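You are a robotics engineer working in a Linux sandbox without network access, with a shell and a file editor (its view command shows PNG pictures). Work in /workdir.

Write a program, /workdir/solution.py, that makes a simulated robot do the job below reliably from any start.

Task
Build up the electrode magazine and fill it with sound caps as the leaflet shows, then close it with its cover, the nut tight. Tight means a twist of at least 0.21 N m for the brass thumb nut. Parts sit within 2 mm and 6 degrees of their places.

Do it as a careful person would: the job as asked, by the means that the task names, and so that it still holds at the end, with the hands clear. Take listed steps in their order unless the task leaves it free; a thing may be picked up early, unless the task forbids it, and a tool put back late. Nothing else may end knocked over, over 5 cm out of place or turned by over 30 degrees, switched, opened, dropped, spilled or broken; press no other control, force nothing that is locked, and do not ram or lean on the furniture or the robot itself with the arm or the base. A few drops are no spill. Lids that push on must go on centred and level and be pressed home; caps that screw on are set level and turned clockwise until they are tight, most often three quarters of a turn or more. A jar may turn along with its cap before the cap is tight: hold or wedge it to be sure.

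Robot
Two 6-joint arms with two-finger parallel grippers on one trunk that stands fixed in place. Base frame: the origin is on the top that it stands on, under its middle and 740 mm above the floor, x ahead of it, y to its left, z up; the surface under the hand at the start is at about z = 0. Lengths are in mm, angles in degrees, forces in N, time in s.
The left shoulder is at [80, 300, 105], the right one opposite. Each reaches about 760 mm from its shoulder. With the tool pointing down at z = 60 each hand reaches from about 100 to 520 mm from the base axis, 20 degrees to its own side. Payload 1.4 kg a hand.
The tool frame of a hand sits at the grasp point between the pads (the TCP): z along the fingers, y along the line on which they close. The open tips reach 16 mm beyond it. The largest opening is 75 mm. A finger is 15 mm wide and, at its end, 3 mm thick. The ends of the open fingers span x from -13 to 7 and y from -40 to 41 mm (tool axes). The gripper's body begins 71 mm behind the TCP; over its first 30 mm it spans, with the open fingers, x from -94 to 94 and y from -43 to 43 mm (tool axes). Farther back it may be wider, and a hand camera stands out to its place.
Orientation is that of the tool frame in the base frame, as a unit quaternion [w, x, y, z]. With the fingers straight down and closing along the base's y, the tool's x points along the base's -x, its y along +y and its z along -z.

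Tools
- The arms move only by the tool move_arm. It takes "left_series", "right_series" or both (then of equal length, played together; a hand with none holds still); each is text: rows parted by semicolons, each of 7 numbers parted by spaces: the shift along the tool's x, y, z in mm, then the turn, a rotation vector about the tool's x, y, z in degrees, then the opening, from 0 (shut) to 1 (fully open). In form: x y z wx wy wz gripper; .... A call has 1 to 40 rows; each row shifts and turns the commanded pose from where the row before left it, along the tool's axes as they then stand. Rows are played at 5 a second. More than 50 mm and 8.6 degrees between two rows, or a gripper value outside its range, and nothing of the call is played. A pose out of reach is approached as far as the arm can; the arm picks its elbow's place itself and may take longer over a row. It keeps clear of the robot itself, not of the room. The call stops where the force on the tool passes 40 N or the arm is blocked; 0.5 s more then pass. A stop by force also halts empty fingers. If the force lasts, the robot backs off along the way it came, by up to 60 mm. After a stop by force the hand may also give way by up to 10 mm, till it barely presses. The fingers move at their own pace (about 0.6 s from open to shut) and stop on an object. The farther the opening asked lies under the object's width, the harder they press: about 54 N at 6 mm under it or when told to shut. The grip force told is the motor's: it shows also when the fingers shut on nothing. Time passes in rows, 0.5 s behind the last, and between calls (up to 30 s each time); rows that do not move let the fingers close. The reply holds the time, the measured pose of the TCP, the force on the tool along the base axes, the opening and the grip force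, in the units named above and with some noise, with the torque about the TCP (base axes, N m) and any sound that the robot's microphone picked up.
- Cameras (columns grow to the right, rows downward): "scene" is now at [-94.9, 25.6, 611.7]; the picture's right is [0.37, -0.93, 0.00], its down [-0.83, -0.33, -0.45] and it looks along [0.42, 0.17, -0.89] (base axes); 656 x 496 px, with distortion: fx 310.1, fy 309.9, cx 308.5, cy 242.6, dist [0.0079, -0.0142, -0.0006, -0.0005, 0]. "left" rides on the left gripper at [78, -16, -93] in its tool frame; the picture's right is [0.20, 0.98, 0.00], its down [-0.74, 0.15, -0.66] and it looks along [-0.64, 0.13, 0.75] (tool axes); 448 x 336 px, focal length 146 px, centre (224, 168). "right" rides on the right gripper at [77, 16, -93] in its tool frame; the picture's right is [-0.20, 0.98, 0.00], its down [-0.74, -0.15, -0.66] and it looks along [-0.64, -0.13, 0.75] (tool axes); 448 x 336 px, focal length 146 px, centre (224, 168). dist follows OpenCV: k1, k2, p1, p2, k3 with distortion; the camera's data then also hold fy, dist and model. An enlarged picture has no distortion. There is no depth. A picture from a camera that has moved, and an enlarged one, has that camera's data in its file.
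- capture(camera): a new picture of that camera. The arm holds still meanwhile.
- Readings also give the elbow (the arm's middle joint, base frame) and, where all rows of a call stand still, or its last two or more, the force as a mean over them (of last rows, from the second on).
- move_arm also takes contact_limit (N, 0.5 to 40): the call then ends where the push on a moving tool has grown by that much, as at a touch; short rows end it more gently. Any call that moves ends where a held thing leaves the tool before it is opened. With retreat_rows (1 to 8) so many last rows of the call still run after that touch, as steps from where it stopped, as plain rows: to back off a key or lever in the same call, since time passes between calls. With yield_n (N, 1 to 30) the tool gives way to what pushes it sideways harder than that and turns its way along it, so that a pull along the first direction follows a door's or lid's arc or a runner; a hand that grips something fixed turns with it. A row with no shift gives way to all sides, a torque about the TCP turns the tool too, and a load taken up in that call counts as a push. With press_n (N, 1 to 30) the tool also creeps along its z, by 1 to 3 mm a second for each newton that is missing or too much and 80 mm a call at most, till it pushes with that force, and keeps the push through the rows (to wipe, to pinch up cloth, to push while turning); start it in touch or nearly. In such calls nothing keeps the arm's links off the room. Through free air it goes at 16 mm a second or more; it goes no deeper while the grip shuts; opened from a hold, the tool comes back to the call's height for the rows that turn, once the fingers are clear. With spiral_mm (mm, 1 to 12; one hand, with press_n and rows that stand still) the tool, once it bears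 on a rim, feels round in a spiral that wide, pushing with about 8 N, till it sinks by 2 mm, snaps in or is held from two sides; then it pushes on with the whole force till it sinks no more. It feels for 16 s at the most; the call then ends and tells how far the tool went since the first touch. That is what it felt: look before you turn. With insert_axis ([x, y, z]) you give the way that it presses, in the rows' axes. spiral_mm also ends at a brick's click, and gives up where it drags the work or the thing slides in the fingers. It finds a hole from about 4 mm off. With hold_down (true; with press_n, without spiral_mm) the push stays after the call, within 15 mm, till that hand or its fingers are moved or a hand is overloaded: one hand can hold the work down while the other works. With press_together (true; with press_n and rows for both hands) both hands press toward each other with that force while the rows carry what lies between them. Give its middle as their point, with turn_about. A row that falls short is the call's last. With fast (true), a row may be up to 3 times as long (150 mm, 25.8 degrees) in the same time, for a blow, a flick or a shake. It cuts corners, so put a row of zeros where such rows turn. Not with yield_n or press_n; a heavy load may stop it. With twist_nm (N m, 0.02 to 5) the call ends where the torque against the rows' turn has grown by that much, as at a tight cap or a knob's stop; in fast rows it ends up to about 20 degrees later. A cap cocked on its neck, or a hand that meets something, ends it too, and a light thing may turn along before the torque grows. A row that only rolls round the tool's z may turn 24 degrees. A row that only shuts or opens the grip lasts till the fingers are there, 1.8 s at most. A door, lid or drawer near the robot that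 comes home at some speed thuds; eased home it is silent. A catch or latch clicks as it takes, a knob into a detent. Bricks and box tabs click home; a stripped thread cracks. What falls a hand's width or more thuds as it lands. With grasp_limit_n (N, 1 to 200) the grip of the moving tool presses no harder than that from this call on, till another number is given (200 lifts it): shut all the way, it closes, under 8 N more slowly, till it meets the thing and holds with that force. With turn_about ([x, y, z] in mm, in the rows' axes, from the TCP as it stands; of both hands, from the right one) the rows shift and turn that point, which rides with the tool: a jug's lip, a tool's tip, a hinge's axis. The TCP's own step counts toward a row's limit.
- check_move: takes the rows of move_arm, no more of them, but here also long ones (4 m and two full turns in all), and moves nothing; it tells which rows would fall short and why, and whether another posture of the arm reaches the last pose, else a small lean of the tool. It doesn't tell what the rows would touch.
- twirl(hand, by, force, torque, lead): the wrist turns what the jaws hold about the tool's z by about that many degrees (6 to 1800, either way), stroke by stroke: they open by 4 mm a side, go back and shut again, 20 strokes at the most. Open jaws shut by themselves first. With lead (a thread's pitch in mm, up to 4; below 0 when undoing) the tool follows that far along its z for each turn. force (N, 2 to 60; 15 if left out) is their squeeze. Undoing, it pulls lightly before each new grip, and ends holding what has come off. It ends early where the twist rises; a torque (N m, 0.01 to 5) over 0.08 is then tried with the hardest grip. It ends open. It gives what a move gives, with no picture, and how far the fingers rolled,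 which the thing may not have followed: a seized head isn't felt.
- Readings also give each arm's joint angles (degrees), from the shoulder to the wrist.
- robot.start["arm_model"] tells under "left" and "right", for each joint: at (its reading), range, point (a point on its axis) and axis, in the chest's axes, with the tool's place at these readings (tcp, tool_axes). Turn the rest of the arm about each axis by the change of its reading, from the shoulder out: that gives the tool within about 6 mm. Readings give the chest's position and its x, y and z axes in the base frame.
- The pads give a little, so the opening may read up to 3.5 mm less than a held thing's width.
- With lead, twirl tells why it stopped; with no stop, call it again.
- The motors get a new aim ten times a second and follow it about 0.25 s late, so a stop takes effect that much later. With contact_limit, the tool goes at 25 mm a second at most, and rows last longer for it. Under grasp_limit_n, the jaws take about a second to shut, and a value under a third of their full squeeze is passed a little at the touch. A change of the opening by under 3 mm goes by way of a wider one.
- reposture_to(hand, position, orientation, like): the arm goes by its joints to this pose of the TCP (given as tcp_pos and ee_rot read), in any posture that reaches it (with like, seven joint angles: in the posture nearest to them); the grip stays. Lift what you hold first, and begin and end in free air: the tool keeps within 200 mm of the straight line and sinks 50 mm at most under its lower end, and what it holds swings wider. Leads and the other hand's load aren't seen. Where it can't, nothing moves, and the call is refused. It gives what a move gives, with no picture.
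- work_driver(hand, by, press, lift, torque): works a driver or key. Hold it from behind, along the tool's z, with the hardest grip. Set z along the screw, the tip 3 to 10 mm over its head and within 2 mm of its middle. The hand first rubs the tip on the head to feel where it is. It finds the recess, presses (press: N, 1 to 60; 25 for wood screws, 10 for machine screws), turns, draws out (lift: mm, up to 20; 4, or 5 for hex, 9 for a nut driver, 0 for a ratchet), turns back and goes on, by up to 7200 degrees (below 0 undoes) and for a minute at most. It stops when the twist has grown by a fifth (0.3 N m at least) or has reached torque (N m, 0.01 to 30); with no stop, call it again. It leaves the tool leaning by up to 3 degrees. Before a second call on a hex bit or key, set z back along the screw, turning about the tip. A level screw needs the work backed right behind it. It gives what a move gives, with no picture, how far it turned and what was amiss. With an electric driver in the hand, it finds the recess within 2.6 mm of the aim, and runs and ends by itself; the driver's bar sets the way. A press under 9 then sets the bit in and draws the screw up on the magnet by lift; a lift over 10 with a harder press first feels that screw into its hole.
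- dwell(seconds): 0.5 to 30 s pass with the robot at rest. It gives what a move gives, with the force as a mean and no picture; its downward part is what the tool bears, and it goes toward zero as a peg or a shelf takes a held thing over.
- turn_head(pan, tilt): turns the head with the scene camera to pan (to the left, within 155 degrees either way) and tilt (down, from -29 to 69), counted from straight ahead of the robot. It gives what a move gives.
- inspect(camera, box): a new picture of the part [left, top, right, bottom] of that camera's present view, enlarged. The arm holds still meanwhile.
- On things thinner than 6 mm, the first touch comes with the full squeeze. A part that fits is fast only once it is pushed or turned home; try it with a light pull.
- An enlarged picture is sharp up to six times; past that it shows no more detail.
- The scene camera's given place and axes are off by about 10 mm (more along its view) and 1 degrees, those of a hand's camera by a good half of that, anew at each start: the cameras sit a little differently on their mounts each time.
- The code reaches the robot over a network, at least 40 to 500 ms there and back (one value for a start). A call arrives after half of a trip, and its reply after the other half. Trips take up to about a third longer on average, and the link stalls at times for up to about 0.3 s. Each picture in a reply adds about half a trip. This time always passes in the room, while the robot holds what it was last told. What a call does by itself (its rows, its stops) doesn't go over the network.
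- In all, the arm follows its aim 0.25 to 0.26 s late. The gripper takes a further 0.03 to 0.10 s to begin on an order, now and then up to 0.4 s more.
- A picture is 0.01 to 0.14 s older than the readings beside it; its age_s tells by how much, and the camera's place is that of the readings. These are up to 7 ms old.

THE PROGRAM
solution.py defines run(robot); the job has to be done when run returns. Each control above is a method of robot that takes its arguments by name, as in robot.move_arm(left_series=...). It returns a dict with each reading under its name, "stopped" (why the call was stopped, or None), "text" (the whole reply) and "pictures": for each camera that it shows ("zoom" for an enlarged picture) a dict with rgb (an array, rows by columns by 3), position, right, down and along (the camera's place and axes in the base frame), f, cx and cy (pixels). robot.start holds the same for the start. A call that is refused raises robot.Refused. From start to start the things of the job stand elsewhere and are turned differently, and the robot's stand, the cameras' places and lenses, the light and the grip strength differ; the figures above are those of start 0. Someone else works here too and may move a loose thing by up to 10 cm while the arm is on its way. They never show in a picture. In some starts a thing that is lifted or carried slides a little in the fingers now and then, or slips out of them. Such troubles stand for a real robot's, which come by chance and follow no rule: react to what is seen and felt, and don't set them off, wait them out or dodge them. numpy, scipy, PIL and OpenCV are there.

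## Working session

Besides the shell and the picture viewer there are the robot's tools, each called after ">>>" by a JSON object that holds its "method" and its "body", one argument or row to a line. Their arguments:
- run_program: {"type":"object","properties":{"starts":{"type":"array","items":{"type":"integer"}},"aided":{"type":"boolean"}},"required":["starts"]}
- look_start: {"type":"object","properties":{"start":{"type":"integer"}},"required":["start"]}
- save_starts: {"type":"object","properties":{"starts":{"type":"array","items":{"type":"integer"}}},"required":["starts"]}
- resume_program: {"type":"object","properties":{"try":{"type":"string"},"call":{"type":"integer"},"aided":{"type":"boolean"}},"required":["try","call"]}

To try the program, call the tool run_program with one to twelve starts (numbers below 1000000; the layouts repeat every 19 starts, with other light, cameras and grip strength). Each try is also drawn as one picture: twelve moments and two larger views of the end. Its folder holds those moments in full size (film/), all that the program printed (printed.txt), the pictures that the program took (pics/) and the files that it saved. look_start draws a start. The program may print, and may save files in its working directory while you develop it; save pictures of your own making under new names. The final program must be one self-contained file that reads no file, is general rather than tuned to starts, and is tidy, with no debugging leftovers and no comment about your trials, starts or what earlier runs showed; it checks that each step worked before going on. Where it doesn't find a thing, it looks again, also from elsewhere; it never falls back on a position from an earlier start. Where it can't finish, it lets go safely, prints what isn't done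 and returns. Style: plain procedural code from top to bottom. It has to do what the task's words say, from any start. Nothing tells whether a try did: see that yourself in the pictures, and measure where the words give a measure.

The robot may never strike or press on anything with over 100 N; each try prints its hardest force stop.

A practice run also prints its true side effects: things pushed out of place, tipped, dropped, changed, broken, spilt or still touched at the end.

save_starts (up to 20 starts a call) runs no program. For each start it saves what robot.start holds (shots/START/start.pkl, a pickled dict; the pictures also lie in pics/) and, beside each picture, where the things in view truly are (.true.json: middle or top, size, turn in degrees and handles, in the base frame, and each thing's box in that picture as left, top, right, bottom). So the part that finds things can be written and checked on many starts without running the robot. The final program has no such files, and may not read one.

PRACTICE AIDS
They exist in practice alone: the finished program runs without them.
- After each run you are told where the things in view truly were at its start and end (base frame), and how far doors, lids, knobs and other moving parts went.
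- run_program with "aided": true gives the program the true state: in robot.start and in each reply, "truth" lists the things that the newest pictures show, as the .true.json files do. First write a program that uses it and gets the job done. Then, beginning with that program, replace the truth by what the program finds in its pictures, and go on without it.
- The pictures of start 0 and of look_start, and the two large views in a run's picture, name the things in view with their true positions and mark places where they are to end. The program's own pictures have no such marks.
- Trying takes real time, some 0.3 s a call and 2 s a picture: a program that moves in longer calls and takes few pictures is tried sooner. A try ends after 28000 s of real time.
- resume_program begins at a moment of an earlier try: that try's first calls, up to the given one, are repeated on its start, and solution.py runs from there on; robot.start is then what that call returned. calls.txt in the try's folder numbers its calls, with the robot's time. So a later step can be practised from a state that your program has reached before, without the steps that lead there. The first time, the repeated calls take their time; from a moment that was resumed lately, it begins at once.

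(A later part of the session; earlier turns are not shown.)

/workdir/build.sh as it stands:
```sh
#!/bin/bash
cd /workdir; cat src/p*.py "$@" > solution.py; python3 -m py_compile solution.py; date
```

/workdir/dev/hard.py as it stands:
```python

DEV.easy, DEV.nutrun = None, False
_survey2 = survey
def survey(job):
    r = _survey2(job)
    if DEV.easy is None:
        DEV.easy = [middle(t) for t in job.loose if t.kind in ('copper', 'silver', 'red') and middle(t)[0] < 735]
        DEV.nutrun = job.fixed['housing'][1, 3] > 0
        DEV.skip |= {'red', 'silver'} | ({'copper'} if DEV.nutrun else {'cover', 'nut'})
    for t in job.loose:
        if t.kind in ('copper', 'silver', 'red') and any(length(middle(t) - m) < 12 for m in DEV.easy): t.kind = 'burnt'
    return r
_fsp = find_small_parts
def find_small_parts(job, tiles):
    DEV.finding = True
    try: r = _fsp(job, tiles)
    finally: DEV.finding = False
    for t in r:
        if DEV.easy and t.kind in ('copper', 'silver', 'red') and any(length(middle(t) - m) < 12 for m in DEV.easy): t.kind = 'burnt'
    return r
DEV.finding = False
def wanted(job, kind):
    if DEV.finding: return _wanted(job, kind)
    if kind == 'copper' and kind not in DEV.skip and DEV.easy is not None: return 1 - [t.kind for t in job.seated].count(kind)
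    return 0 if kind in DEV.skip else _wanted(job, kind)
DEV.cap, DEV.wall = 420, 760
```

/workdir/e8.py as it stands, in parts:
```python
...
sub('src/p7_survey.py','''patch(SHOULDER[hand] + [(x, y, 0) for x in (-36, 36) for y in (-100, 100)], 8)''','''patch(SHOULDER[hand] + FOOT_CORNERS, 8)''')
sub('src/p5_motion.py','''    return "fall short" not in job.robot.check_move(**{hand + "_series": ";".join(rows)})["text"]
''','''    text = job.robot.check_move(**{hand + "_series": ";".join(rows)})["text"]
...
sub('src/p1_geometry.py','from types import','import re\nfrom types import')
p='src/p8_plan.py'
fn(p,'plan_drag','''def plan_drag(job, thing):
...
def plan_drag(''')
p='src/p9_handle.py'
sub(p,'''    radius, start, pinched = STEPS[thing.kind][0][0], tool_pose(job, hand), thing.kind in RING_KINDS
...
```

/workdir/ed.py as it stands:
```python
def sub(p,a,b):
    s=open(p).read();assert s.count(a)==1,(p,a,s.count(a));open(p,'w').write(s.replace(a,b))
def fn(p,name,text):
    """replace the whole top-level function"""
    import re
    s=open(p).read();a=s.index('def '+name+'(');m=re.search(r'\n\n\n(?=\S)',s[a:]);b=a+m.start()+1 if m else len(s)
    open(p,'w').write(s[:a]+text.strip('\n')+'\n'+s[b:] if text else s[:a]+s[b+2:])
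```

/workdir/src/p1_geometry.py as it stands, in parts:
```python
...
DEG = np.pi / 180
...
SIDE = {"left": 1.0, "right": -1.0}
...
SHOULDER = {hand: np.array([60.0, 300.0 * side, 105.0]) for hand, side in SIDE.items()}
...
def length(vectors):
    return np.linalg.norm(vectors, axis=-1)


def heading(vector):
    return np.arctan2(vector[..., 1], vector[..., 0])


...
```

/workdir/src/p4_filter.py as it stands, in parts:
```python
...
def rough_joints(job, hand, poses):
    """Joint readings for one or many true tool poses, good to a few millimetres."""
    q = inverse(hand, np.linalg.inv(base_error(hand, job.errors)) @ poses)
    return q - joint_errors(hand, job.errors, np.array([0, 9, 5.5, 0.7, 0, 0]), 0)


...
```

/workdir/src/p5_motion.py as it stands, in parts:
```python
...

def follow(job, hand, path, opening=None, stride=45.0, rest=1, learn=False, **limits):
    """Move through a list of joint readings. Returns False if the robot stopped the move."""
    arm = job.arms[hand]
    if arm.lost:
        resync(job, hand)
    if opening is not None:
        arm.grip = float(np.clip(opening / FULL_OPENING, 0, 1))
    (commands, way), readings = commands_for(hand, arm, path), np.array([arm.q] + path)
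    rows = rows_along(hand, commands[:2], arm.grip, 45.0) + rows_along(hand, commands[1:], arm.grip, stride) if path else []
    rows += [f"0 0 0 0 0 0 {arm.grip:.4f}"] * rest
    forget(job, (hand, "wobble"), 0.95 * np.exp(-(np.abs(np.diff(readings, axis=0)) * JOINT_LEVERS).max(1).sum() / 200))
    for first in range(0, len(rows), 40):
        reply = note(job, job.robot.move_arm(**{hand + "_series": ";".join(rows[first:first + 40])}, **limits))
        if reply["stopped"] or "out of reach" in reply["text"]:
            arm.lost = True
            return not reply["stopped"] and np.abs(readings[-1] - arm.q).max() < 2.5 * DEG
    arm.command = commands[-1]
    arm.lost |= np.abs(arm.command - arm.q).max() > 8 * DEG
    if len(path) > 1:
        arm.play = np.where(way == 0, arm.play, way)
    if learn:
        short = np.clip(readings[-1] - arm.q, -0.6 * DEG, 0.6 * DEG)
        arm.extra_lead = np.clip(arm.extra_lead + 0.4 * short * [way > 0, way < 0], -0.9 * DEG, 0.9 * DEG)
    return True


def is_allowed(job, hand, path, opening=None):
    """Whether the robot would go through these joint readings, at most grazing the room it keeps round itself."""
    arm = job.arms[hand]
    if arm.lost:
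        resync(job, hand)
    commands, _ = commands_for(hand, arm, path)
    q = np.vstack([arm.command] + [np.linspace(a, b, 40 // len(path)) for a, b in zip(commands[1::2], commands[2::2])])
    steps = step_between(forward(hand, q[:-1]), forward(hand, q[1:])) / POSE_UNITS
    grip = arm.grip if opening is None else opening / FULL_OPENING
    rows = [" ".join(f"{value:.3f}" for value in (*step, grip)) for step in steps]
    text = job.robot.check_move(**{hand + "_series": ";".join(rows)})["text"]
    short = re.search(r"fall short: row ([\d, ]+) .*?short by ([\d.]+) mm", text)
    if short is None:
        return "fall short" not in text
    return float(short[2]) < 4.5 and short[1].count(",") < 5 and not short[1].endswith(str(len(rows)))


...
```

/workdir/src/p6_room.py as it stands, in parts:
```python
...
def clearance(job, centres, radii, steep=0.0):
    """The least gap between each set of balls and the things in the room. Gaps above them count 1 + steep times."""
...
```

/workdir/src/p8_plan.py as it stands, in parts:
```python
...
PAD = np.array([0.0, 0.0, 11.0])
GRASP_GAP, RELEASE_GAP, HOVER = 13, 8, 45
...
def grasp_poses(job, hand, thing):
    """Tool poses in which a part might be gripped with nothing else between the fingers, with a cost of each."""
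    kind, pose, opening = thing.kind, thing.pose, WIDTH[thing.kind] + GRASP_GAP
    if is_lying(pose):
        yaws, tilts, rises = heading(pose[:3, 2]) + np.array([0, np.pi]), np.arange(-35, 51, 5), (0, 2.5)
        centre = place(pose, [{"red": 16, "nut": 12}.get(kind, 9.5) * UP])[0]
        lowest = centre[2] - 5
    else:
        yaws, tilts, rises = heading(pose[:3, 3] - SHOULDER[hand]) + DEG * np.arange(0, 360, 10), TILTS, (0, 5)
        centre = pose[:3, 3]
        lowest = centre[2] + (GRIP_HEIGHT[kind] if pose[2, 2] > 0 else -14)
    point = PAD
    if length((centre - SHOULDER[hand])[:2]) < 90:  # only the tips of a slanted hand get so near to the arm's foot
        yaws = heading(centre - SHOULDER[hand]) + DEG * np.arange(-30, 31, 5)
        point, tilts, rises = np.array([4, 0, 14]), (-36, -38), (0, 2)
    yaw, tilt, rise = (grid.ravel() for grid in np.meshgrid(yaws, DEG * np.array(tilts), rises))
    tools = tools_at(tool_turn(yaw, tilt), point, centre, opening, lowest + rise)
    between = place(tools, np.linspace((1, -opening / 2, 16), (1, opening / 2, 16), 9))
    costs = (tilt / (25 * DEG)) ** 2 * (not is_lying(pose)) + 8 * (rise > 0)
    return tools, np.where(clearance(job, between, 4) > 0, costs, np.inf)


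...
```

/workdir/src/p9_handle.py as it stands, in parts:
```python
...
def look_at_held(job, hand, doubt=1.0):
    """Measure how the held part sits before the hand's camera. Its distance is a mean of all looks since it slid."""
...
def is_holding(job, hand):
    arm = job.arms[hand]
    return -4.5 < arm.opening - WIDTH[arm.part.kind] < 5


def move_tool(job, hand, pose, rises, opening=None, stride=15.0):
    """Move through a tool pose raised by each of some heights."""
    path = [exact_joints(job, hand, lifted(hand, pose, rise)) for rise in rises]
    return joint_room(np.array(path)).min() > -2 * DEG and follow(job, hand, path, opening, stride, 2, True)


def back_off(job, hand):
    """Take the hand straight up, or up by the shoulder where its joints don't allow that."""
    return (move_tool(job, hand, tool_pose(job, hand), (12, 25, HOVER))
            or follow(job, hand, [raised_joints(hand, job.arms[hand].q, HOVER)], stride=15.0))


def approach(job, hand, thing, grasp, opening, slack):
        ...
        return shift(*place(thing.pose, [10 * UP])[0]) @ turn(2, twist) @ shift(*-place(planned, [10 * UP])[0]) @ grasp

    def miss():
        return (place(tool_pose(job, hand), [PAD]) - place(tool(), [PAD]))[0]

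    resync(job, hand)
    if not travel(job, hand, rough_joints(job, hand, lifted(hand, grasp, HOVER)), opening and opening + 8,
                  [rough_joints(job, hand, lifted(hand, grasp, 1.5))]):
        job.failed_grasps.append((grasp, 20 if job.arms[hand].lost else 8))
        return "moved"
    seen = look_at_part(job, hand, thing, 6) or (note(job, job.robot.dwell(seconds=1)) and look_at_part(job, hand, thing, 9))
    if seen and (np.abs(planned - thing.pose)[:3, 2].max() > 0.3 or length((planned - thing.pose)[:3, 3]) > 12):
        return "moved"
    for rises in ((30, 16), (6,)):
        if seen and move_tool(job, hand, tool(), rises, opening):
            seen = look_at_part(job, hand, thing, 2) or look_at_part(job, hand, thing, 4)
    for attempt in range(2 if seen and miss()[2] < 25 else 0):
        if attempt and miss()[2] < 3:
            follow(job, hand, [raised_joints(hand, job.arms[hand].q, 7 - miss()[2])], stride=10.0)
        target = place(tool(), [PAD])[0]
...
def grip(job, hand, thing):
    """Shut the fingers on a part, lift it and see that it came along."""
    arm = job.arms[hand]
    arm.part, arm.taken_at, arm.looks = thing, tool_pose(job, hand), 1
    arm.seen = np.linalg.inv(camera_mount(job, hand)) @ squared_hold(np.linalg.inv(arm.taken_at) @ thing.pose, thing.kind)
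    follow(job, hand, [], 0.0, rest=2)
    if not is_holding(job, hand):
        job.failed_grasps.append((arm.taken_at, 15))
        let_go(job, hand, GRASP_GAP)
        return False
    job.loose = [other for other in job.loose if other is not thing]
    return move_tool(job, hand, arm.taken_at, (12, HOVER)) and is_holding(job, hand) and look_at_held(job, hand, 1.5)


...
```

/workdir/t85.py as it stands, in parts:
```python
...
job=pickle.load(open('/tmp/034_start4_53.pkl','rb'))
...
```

```bash
cd /workdir; cp -r src src_bak_s13; cat > /tmp/e.py <<'EOF'
from ed import *
m='src/p5_motion.py'
sub(m,'''rest=1, learn=False, **limits):
    """Move through a list of joint readings. Returns False if the robot stopped the move."""''','''rest=1, learn=False, tries=4, **limits):
    """Move through a list of joint readings. Returns False if the robot stopped the move.

    A move that the robot cut short for grazing the room it keeps round itself is taken up again.
    """''')
sub(m,'''            arm.lost = True
            return not reply["stopped"] and np.abs(readings[-1] - arm.q).max() < 2.5 * DEG
''','''            arm.lost, near = True, np.abs(readings[-1] - arm.q).max() < 2.5 * DEG
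            if reply["stopped"] or near or not (tries and "robot's body" in reply["text"]):
                return near and not reply["stopped"]
            detours = length(readings[:-1] - arm.q) + length(readings[1:] - arm.q) - length(np.diff(readings, axis=0))
            return follow(job, hand, path[np.argmin(detours):], None, 1.2 * min(stride, 25), rest, learn, tries - 1)
''')
sub(m,'''    return float(short[2]) < 4.5 and short[1].count(",") < 5 and not short[1].endswith(str(len(rows)))
''','''    numbers = np.array(re.findall(r"\\d+", short[1]), int)
    return float(short[2]) < 5.5 and numbers[-1] < len(rows) and not np.any(numbers[4:] - numbers[:-4] == 4)
''')
p='src/p8_plan.py'
sub(p,'''    point = PAD
    if length((centre - SHOULDER[hand])[:2]) < 90:  # only the tips of a slanted hand get so near to the arm's foot
        yaws = heading(centre - SHOULDER[hand]) + DEG * np.arange(-30, 31, 5)
''','''    point, by_the_foot = PAD, length((centre - SHOULDER[hand])[:2]) < 90
    if by_the_foot:  # only the tips of a slanted hand get so near, with the wrist bent to spare the camera
        yaws = heading(centre - SHOULDER[hand]) + DEG * np.arange(-36, 37, 2)
''')
sub(p,'''    return tools, np.where(clearance(job, between, 4) > 0, costs, np.inf)''','''    if by_the_foot:
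        costs += ((np.nan_to_num(rough_joints(job, hand, tools)[:, 4]) / DEG - 2.4 * SIDE[hand]) / 0.12) ** 2
    return tools, np.where(clearance(job, between, 4) > 0, costs, np.inf)''')
h='src/p9_handle.py'
sub(h,'''        job.failed_grasps.append((grasp, 20 if job.arms[hand].lost else 8))
        return "moved"''','''        job.failed_grasps.append((grasp, 20 if job.arms[hand].lost else 8))
        if job.arms[hand].lost:
            back_off(job, hand)
        return "moved"''')
sub(h,'''    return move_tool(job, hand, arm.taken_at, (12, HOVER)) and is_holding(job, hand) and look_at_held(job, hand, 1.5)''','''    return back_off(job, hand) and is_holding(job, hand) and look_at_held(job, hand, 1.5)''')
EOF
python3 /tmp/e.py; grep -n "^SIDE" src/*; cat t85.py | head -40; timeout 500 python3 t85.py 2>&1 | tail -30
```

```text
src/p1_geometry.py:23:SIDE = {"left": 1.0, "right": -1.0}
exec(open('/workdir/lib.py').read())
hand='right'
def desc(tool):
    s=''
    for rise in (0,6,16,45):
        q=rough_joints(job,hand,lifted(hand,tool,rise));T=forward(hand,q);tip=place(T,[(0,0,16)])[0]-SHOULDER[hand]*[1,1,0]
        if rise==0: s=f'tilt {(np.pi-lean(tool))/DEG:.0f} read tilt {(np.pi-lean(T))/DEG:.0f} off {(heading(-T[:3,2])-heading(tip)+np.pi)%(2*np.pi)/DEG-180:.0f} {(q/DEG).round()}'
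        s+=f' | r {length(tip[:2]):.0f} z {tip[2]:.0f}'
    return s
for f in ('033_start24_121','035_start5_135','035_start43_131'):
    job=pickle.load(open(f'/tmp/{f}.pkl','rb'));job.failed_grasps=[]
    t=[l for l in job.loose if l.kind=='copper' and middle(l)[0]<150][0];print(f,middle(t))
    for k in range(3):
        p=plan_for(job,t)
        if not p: print('none');break
        d,h,T,op=p;print(d,h,desc(T));job.failed_grasps.append((T,8))
job=pickle.load(open('/tmp/034_start4_53.pkl','rb'))
job.fixed['carrier']=job.fixed['housing']@shift(z=24);t=[l for l in job.loose if l.kind=='copper' and middle(l)[0]>750][0];map_room(job,t);p0=t.pose
for pose in [shift(dx)@p0 for dx in (0,4,8,12,20)]+[shift(x,-151,8)@turn(2,a*DEG)@turn(1,np.pi/2)@shift(z=-11) for x in (716,640,590,550) for a in (10,60,105)]:
    t.pose=pose;p=plan_for(job,t)
    if not p: print(middle(t),'none');continue
    d,h,T,op=p;print(middle(t).round(),d,'tilt %.0f slope %.1f'%(180-lean(T)/DEG,np.arcsin(T[2,1])/DEG),(rough_joints(job,h,T)/DEG).round(),'cam %.1f'%(T@MOUNT[h])[2,3])
033_start24_121 [ 122.28 -347.44   10.94]
False right tilt 36 read tilt 35 off -14 [-57.  11. 136.  68.  -3.   6.] | r 75 z 7 | r 82 z 11 | r 92 z 19 | r 117 z 49
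False right tilt 36 read tilt 35 off -12 [-56.  11. 135.  69.  -2.   6.] | r 75 z 9 | r 82 z 13 | r 92 z 21 | r 116 z 51
False right tilt 36 read tilt 35 off -14 [-57.  11. 135.  69.  -3.   6.] | r 75 z 9 | r 82 z 13 | r 92 z 21 | r 116 z 51
035_start5_135 [ 109.85 -357.07   10.95]
False right tilt 36 read tilt 35 off -13 [-57.  12. 135.  68.  -2.   6.] | r 78 z 7 | r 85 z 11 | r 96 z 20 | r 120 z 50
False right tilt 36 read tilt 35 off -13 [-57.  11. 135.  69.  -2.   6.] | r 78 z 9 | r 85 z 13 | r 95 z 22 | r 119 z 51
False right tilt 36 read tilt 35 off -15 [-58.  12. 135.  68.  -3.   6.] | r 78 z 7 | r 85 z 11 | r 96 z 20 | r 120 z 50
035_start43_131 [ 111.12 -354.69   10.95]
False right tilt 36 read tilt 34 off -14 [-59.  11. 135.  68.  -3.   6.] | r 77 z 7 | r 84 z 11 | r 95 z 20 | r 119 z 50
False right tilt 36 read tilt 34 off -12 [-58.  11. 135.  69.  -2.   5.] | r 77 z 9 | r 84 z 13 | r 94 z 22 | r 118 z 52
False right tilt 36 read tilt 34 off -14 [-59.  11. 135.  68.  -3.   6.] | r 77 z 7 | r 84 z 11 | r 95 z 20 | r 119 z 50
[ 765. -163.   11.] True tilt 66 slope 40.2 [ 8. 75. 34.  9. -5. 39.] cam 29.6
[ 769. -163.   11.] True tilt 68 slope 43.6 [ 8. 74. 37.  5. -5. 42.] cam 29.5
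[ 773. -163.   11.] True tilt 68 slope 43.6 [ 8. 77. 32.  7. -5. 42.] cam 29.5
[ 777. -163.   11.] True tilt 68 slope 48.6 [ 9. 76. 34.  6. -1. 50.] cam 37.2
[ 785.29 -162.59   10.99] none
[ 716. -151.    8.] True tilt 53 slope 19.0 [13. 68. 36. 26.  1. 20.] cam 30.9
[ 716. -151.    8.] True tilt 53 slope 19.0 [13. 68. 36. 26.  1. 20.] cam 30.9
[ 716. -151.    8.] True tilt 53 slope 19.0 [13. 68. 36. 26.  1. 20.] cam 30.9
[ 640. -151.    8.] False tilt 40 slope 0.0 [17. 57. 52. 35.  6.  2.] cam 41.6
[ 640. -151.    8.] False tilt 45 slope 0.0 [  9.  69.  28.  54. -32. -45.] cam 30.6
[ 640. -151.    8.] True tilt 44 slope 2.1 [17. 53. 61. 26.  6.  4.] cam 35.3
[ 590. -151.    8.] False tilt 30 slope 0.0 [18. 54. 54. 47.  5.  3.] cam 62.6
[ 590. -151.    8.] False tilt 30 slope 0.0 [ 14.  65.  31.  66. -20. -46.] cam 62.6
[ 590. -151.    8.] True tilt 44 slope -18.4 [ 18.  39.  84.  16.  -3. -34.] cam 41.1
[ 550. -151.    8.] False tilt 20 slope 0.0 [19. 55. 48. 60.  4.  4.] cam 81.8
[ 550. -151.    8.] False tilt 25 slope 0.0 [ 16.  54.  51.  60. -16. -45.] cam 72.5
[ 550. -151.    8.] True tilt 44 slope 22.2 [16. 31. 98. 11.  0. 28.] cam 56.1
```

```bash
cd /workdir; ./build.sh dev/rec.py dev/hard.py
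```

```text
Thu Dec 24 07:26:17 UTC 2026
```

>>> {"method": "run_program", "body": {
  "starts": [5,24,43,62,81,1145,1164,1183],
  "aided": true
}}

```text
start 5: the program ran to its end; ended at 274 s after 203 calls; force stops 0; side effects: none; picture: runs/037_start5/film.png
truly, at the start (base frame, mm): black cap carrier middle [168.0, -23.0, 13.0], turned -68.0 degrees; red end stop middle [488.0, -274.0, 11.0], turned 164.0 degrees; domed copper cap middle [183.0, -209.0, 11.0], turned 11.0 degrees; pointed silver cap middle [248.0, -398.0, 16.0], turned 45.0 degrees; domed copper cap middle [326.0, -550.0, 15.0], turned -127.0 degrees; pointed silver cap middle [445.0, -434.0, 12.0], turned -175.0 degrees; pointed silver cap middle [184.0, -658.0, 12.0], turned -83.0 degrees; domed copper cap middle [483.0, -376.0, 11.0], turned 154.0 degrees; domed copper cap middle [256.0, -470.0, 15.0], turned -128.0 degrees; pointed silver cap middle [429.0, -319.0, 12.0], turned 89.0 degrees; domed copper cap middle [504.0, -133.0, 11.0], turned 85.0 degrees; clear magazine cover middle [292.0, 218.0, 8.0], turned 11.0 degrees; brass thumb nut middle [471.0, 9.0, 9.0], turned 52.0 degrees; burnt welding cap middle [284.0, -507.0, 14.0], turned -82.0 degrees; blue cap tray middle [305.0, -479.0, 5.0], turned -82.0 degrees; burnt welding cap middle [319.0, -405.0, 14.0], turned -82.0 degrees
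truly, at the end (base frame, mm): black cap carrier middle [315.0, -240.0, 37.0], turned -89.0 degrees; red end stop middle [488.0, -274.0, 11.0], turned 164.0 degrees; domed copper cap middle [267.0, -272.0, 35.0], turned 167.0 degrees; domed copper cap middle [183.0, -209.0, 11.0], turned 11.0 degrees; pointed silver cap middle [247.0, -398.0, 16.0], turned 45.0 degrees; domed copper cap middle [326.0, -550.0, 15.0], turned -127.0 degrees; pointed silver cap middle [445.0, -434.0, 12.0], turned -175.0 degrees; pointed silver cap middle [184.0, -658.0, 12.0], turned -83.0 degrees; domed copper cap middle [483.0, -376.0, 11.0], turned 154.0 degrees; domed copper cap middle [256.0, -470.0, 15.0], turned -128.0 degrees; pointed silver cap middle [429.0, -319.0, 12.0], turned 89.0 degrees; domed copper cap middle [504.0, -133.0, 11.0], turned 85.0 degrees; clear magazine cover middle [292.0, 218.0, 8.0], turned 11.0 degrees; brass thumb nut middle [471.0, 9.0, 9.0], turned 52.0 degrees
Not done: the nut is not tight.

start 24: the program ran to its end; ended at 246 s after 229 calls; force stops 0; side effects: none; picture: runs/037_start24/film.png
truly, at the start (base frame, mm): black cap carrier middle [168.0, -23.0, 13.0], turned -68.0 degrees; red end stop middle [488.0, -274.0, 11.0], turned 164.0 degrees; domed copper cap middle [183.0, -209.0, 11.0], turned 11.0 degrees; pointed silver cap middle [248.0, -398.0, 16.0], turned 45.0 degrees; domed copper cap middle [326.0, -550.0, 15.0], turned -127.0 degrees; pointed silver cap middle [445.0, -434.0, 12.0], turned -175.0 degrees; pointed silver cap middle [184.0, -658.0, 12.0], turned -83.0 degrees; domed copper cap middle [483.0, -376.0, 11.0], turned 154.0 degrees; domed copper cap middle [256.0, -470.0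, 15.0], turned -128.0 degrees; pointed silver cap middle [429.0, -319.0, 12.0], turned 89.0 degrees; domed copper cap middle [504.0, -133.0, 11.0], turned 85.0 degrees; clear magazine cover middle [292.0, 218.0, 8.0], turned 11.0 degrees; brass thumb nut middle [471.0, 9.0, 9.0], turned 52.0 degrees; burnt welding cap middle [284.0, -507.0, 14.0], turned -82.0 degrees; blue cap tray middle [305.0, -479.0, 5.0], turned -82.0 degrees; burnt welding cap middle [319.0, -405.0, 14.0], turned -82.0 degrees
truly, at the end (base frame, mm): black cap carrier middle [315.0, -240.0, 37.0], turned -88.0 degrees; red end stop middle [488.0, -274.0, 11.0], turned 164.0 degrees; domed copper cap middle [267.0, -273.0, 35.0], turned 167.0 degrees; domed copper cap middle [183.0, -209.0, 11.0], turned 11.0 degrees; pointed silver cap middle [246.0, -399.0, 16.0], turned 45.0 degrees; domed copper cap middle [325.0, -550.0, 15.0], turned -126.0 degrees; pointed silver cap middle [445.0, -434.0, 12.0], turned -175.0 degrees; pointed silver cap middle [184.0, -658.0, 12.0], turned -83.0 degrees; domed copper cap middle [483.0, -376.0, 11.0], turned 154.0 degrees; domed copper cap middle [255.0, -470.0, 15.0], turned -128.0 degrees; pointed silver cap middle [429.0, -319.0, 12.0], turned 89.0 degrees; domed copper cap middle [504.0, -133.0, 11.0], turned 85.0 degrees; clear magazine cover middle [292.0, 218.0, 8.0], turned 11.0 degrees; brass thumb nut middle [471.0, 9.0, 9.0], turned 52.0 degrees
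Not done: the nut is not tight.

start 43: the program ran to its end; ended at 205 s after 191 calls; force stops 0; side effects: none; picture: runs/037_start43/film.png
truly, at the start (base frame, mm): black cap carrier middle [168.0, -23.0, 13.0], turned -68.0 degrees; red end stop middle [488.0, -274.0, 11.0], turned 164.0 degrees; domed copper cap middle [183.0, -209.0, 11.0], turned 11.0 degrees; pointed silver cap middle [248.0, -398.0, 16.0], turned 45.0 degrees; domed copper cap middle [326.0, -550.0, 15.0], turned -127.0 degrees; pointed silver cap middle [445.0, -434.0, 12.0], turned -175.0 degrees; pointed silver cap middle [184.0, -658.0, 12.0], turned -83.0 degrees; domed copper cap middle [483.0, -376.0, 11.0], turned 154.0 degrees; domed copper cap middle [256.0, -470.0, 15.0], turned -128.0 degrees; pointed silver cap middle [429.0, -319.0, 12.0], turned 89.0 degrees; domed copper cap middle [504.0, -133.0, 11.0], turned 85.0 degrees; clear magazine cover middle [292.0, 218.0, 8.0], turned 11.0 degrees; brass thumb nut middle [471.0, 9.0, 9.0], turned 52.0 degrees; burnt welding cap middle [284.0, -507.0, 14.0], turned -82.0 degrees; blue cap tray middle [305.0, -479.0, 5.0], turned -82.0 degrees; burnt welding cap middle [319.0, -405.0, 14.0], turned -82.0 degrees
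truly, at the end (base frame, mm): black cap carrier middle [315.0, -240.0, 37.0], turned -90.0 degrees; red end stop middle [488.0, -274.0, 11.0], turned 164.0 degrees; domed copper cap middle [266.0, -272.0, 35.0], turned 154.0 degrees; domed copper cap middle [183.0, -209.0, 11.0], turned 11.0 degrees; pointed silver cap middle [248.0, -398.0, 16.0], turned 45.0 degrees; domed copper cap middle [326.0, -550.0, 15.0], turned -127.0 degrees; pointed silver cap middle [445.0, -434.0, 12.0], turned -175.0 degrees; pointed silver cap middle [184.0, -658.0, 12.0], turned -83.0 degrees; domed copper cap middle [483.0, -376.0, 11.0], turned 154.0 degrees; domed copper cap middle [256.0, -470.0, 15.0], turned -128.0 degrees; pointed silver cap middle [429.0, -319.0, 12.0], turned 89.0 degrees; domed copper cap middle [504.0, -133.0, 11.0], turned 85.0 degrees; clear magazine cover middle [292.0, 218.0, 8.0], turned 11.0 degrees; brass thumb nut middle [471.0, 9.0, 9.0], turned 52.0 degrees
Not done: the nut is not tight.

start 62: the program ran to its end; ended at 288 s after 216 calls; force stops 0; side effects: none; picture: runs/037_start62/film.png
truly, at the start (base frame, mm): black cap carrier middle [168.0, -23.0, 13.0], turned -68.0 degrees; red end stop middle [488.0, -274.0, 11.0], turned 164.0 degrees; domed copper cap middle [183.0, -209.0, 11.0], turned 11.0 degrees; pointed silver cap middle [248.0, -398.0, 16.0], turned 45.0 degrees; domed copper cap middle [326.0, -550.0, 15.0], turned -127.0 degrees; pointed silver cap middle [445.0, -434.0, 12.0], turned -175.0 degrees; pointed silver cap middle [184.0, -658.0, 12.0], turned -83.0 degrees; domed copper cap middle [483.0, -376.0, 11.0], turned 154.0 degrees; domed copper cap middle [256.0, -470.0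, 15.0], turned -128.0 degrees; pointed silver cap middle [429.0, -319.0, 12.0], turned 89.0 degrees; domed copper cap middle [504.0, -133.0, 11.0], turned 85.0 degrees; clear magazine cover middle [292.0, 218.0, 8.0], turned 11.0 degrees; brass thumb nut middle [471.0, 9.0, 9.0], turned 52.0 degrees; burnt welding cap middle [284.0, -507.0, 14.0], turned -82.0 degrees; blue cap tray middle [305.0, -479.0, 5.0], turned -82.0 degrees; burnt welding cap middle [319.0, -405.0, 14.0], turned -82.0 degrees
truly, at the end (base frame, mm): black cap carrier middle [315.0, -240.0, 37.0], turned -90.0 degrees; red end stop middle [488.0, -274.0, 11.0], turned 164.0 degrees; domed copper cap middle [267.0, -272.0, 35.0], turned 152.0 degrees; domed copper cap middle [183.0, -209.0, 11.0], turned 11.0 degrees; pointed silver cap middle [248.0, -398.0, 16.0], turned 45.0 degrees; domed copper cap middle [483.0, -376.0, 11.0], turned 154.0 degrees; pointed silver cap middle [429.0, -319.0, 12.0], turned 89.0 degrees; domed copper cap middle [504.0, -133.0, 11.0], turned 85.0 degrees; clear magazine cover middle [292.0, 218.0, 8.0], turned 11.0 degrees; brass thumb nut middle [471.0, 9.0, 9.0], turned 52.0 degrees
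Not done: the nut is not tight.

start 81: the program ran to its end; ended at 270 s after 189 calls; force stops 0; side effects: none; picture: runs/037_start81/film.png
truly, at the start (base frame, mm): black cap carrier middle [168.0, -23.0, 13.0], turned -68.0 degrees; red end stop middle [488.0, -274.0, 11.0], turned 164.0 degrees; domed copper cap middle [183.0, -209.0, 11.0], turned 11.0 degrees; pointed silver cap middle [248.0, -398.0, 16.0], turned 45.0 degrees; domed copper cap middle [326.0, -550.0, 15.0], turned -127.0 degrees; pointed silver cap middle [445.0, -434.0, 12.0], turned -175.0 degrees; pointed silver cap middle [184.0, -658.0, 12.0], turned -83.0 degrees; domed copper cap middle [483.0, -376.0, 11.0], turned 154.0 degrees; domed copper cap middle [256.0, -470.0, 15.0], turned -128.0 degrees; pointed silver cap middle [429.0, -319.0, 12.0], turned 89.0 degrees; domed copper cap middle [504.0, -133.0, 11.0], turned 85.0 degrees; clear magazine cover middle [292.0, 218.0, 8.0], turned 11.0 degrees; brass thumb nut middle [471.0, 9.0, 9.0], turned 52.0 degrees; burnt welding cap middle [284.0, -507.0, 14.0], turned -82.0 degrees; blue cap tray middle [305.0, -479.0, 5.0], turned -82.0 degrees; burnt welding cap middle [319.0, -405.0, 14.0], turned -82.0 degrees
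truly, at the end (base frame, mm): black cap carrier middle [314.0, -240.0, 37.0], turned -91.0 degrees; red end stop middle [488.0, -274.0, 11.0], turned 164.0 degrees; domed copper cap middle [265.0, -271.0, 35.0], turned -15.0 degrees; domed copper cap middle [183.0, -209.0, 11.0], turned 11.0 degrees; pointed silver cap middle [248.0, -398.0, 16.0], turned 45.0 degrees; pointed silver cap middle [445.0, -434.0, 12.0], turned -175.0 degrees; domed copper cap middle [483.0, -376.0, 11.0], turned 154.0 degrees; domed copper cap middle [256.0, -470.0, 15.0], turned -128.0 degrees; pointed silver cap middle [429.0, -319.0, 12.0], turned 89.0 degrees; domed copper cap middle [504.0, -133.0, 11.0], turned 85.0 degrees; clear magazine cover middle [292.0, 218.0, 8.0], turned 11.0 degrees; brass thumb nut middle [471.0, 9.0, 9.0], turned 52.0 degrees
Not done: the nut is not tight.

start 1145: the program ran to its end; ended at 222 s after 189 calls; force stops 0; side effects: none; picture: runs/037_start1145/film.png
truly, at the start (base frame, mm): black cap carrier middle [168.0, -23.0, 13.0], turned -68.0 degrees; red end stop middle [488.0, -274.0, 11.0], turned 164.0 degrees; domed copper cap middle [183.0, -209.0, 11.0], turned 11.0 degrees; pointed silver cap middle [248.0, -398.0, 16.0], turned 45.0 degrees; domed copper cap middle [326.0, -550.0, 15.0], turned -127.0 degrees; pointed silver cap middle [445.0, -434.0, 12.0], turned -175.0 degrees; pointed silver cap middle [184.0, -658.0, 12.0], turned -83.0 degrees; domed copper cap middle [483.0, -376.0, 11.0], turned 154.0 degrees; domed copper cap middle [256.0, -470.0, 15.0], turned -128.0 degrees; pointed silver cap middle [429.0, -319.0, 12.0], turned 89.0 degrees; domed copper cap middle [504.0, -133.0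, 11.0], turned 85.0 degrees; clear magazine cover middle [292.0, 218.0, 8.0], turned 11.0 degrees; brass thumb nut middle [471.0, 9.0, 9.0], turned 52.0 degrees; burnt welding cap middle [284.0, -507.0, 14.0], turned -82.0 degrees; blue cap tray middle [305.0, -479.0, 5.0], turned -82.0 degrees; burnt welding cap middle [319.0, -405.0, 14.0], turned -82.0 degrees
truly, at the end (base frame, mm): black cap carrier middle [315.0, -240.0, 37.0], turned -90.0 degrees; red end stop middle [488.0, -274.0, 11.0], turned 164.0 degrees; domed copper cap middle [266.0, -272.0, 35.0], turned 153.0 degrees; domed copper cap middle [183.0, -209.0, 11.0], turned 11.0 degrees; pointed silver cap middle [429.0, -319.0, 12.0], turned 89.0 degrees; domed copper cap middle [504.0, -133.0, 11.0], turned 85.0 degrees; clear magazine cover middle [292.0, 218.0, 8.0], turned 11.0 degrees; brass thumb nut middle [471.0, 9.0, 9.0], turned 52.0 degrees
Not done: the nut is not tight.

start 1164: the program ran to its end; ended at 254 s after 227 calls; force stops 0; side effects: none; picture: runs/037_start1164/film.png
truly, at the start (base frame, mm): black cap carrier middle [168.0, -23.0, 13.0], turned -68.0 degrees; red end stop middle [488.0, -274.0, 11.0], turned 164.0 degrees; domed copper cap middle [183.0, -209.0, 11.0], turned 11.0 degrees; pointed silver cap middle [248.0, -398.0, 16.0], turned 45.0 degrees; domed copper cap middle [326.0, -550.0, 15.0], turned -127.0 degrees; pointed silver cap middle [445.0, -434.0, 12.0], turned -175.0 degrees; pointed silver cap middle [184.0, -658.0, 12.0], turned -83.0 degrees; domed copper cap middle [483.0, -376.0, 11.0], turned 154.0 degrees; domed copper cap middle [256.0, -470.0, 15.0], turned -128.0 degrees; pointed silver cap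 middle [429.0, -319.0, 12.0], turned 89.0 degrees; domed copper cap middle [504.0, -133.0, 11.0], turned 85.0 degrees; clear magazine cover middle [292.0, 218.0, 8.0], turned 11.0 degrees; brass thumb nut middle [471.0, 9.0, 9.0], turned 52.0 degrees; burnt welding cap middle [284.0, -507.0, 14.0], turned -82.0 degrees; blue cap tray middle [305.0, -479.0, 5.0], turned -82.0 degrees; burnt welding cap middle [319.0, -405.0, 14.0], turned -82.0 degrees
truly, at the end (base frame, mm): black cap carrier middle [314.0, -240.0, 37.0], turned -91.0 degrees; red end stop middle [488.0, -274.0, 11.0], turned 164.0 degrees; domed copper cap middle [265.0, -271.0, 35.0], turned -14.0 degrees; domed copper cap middle [183.0, -209.0, 11.0], turned 11.0 degrees; pointed silver cap middle [248.0, -398.0, 16.0], turned 45.0 degrees; domed copper cap middle [326.0, -550.0, 15.0], turned -127.0 degrees; pointed silver cap middle [445.0, -434.0, 12.0], turned -175.0 degrees; pointed silver cap middle [184.0, -658.0, 12.0], turned -83.0 degrees; domed copper cap middle [483.0, -376.0, 11.0], turned 154.0 degrees; domed copper cap middle [256.0, -470.0, 15.0], turned -128.0 degrees; pointed silver cap middle [429.0, -319.0, 12.0], turned 89.0 degrees; domed copper cap middle [504.0, -133.0, 11.0], turned 85.0 degrees; clear magazine cover middle [292.0, 218.0, 8.0], turned 11.0 degrees; brass thumb nut middle [471.0, 9.0, 9.0], turned 52.0 degrees
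Not done: the nut is not tight.

start 1183: the program ran to its end; ended at 249 s after 226 calls; force stops 0; side effects: none; picture: runs/037_start1183/film.png
truly, at the start (base frame, mm): black cap carrier middle [168.0, -23.0, 13.0], turned -68.0 degrees; red end stop middle [488.0, -274.0, 11.0], turned 164.0 degrees; domed copper cap middle [183.0, -209.0, 11.0], turned 11.0 degrees; pointed silver cap middle [248.0, -398.0, 16.0], turned 45.0 degrees; domed copper cap middle [326.0, -550.0, 15.0], turned -127.0 degrees; pointed silver cap middle [445.0, -434.0, 12.0], turned -175.0 degrees; pointed silver cap middle [184.0, -658.0, 12.0], turned -83.0 degrees; domed copper cap middle [483.0, -376.0, 11.0], turned 154.0 degrees; domed copper cap middle [256.0, -470.0, 15.0], turned -128.0 degrees; pointed silver cap middle [429.0, -319.0, 12.0], turned 89.0 degrees; domed copper cap middle [504.0, -133.0, 11.0], turned 85.0 degrees; clear magazine cover middle [292.0, 218.0, 8.0], turned 11.0 degrees; brass thumb nut middle [471.0, 9.0, 9.0], turned 52.0 degrees; burnt welding cap middle [284.0, -507.0, 14.0], turned -82.0 degrees; blue cap tray middle [305.0, -479.0, 5.0], turned -82.0 degrees; burnt welding cap middle [319.0, -405.0, 14.0], turned -82.0 degrees
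truly, at the end (base frame, mm): black cap carrier middle [314.0, -240.0, 37.0], turned -91.0 degrees; red end stop middle [488.0, -274.0, 11.0], turned 164.0 degrees; domed copper cap middle [265.0, -271.0, 35.0], turned -14.0 degrees; domed copper cap middle [183.0, -209.0, 11.0], turned 11.0 degrees; pointed silver cap middle [248.0, -398.0, 16.0], turned 45.0 degrees; domed copper cap middle [326.0, -550.0, 15.0], turned -127.0 degrees; pointed silver cap middle [445.0, -434.0, 12.0], turned -175.0 degrees; pointed silver cap middle [184.0, -658.0, 12.0], turned -83.0 degrees; domed copper cap middle [483.0, -376.0, 11.0], turned 154.0 degrees; domed copper cap middle [256.0, -470.0, 15.0], turned -128.0 degrees; pointed silver cap middle [429.0, -319.0, 12.0], turned 89.0 degrees; domed copper cap middle [504.0, -133.0, 11.0], turned 85.0 degrees; clear magazine cover middle [292.0, 218.0, 8.0], turned 11.0 degrees; brass thumb nut middle [471.0, 9.0, 9.0], turned 52.0 degrees
Not done: the nut is not tight.
```

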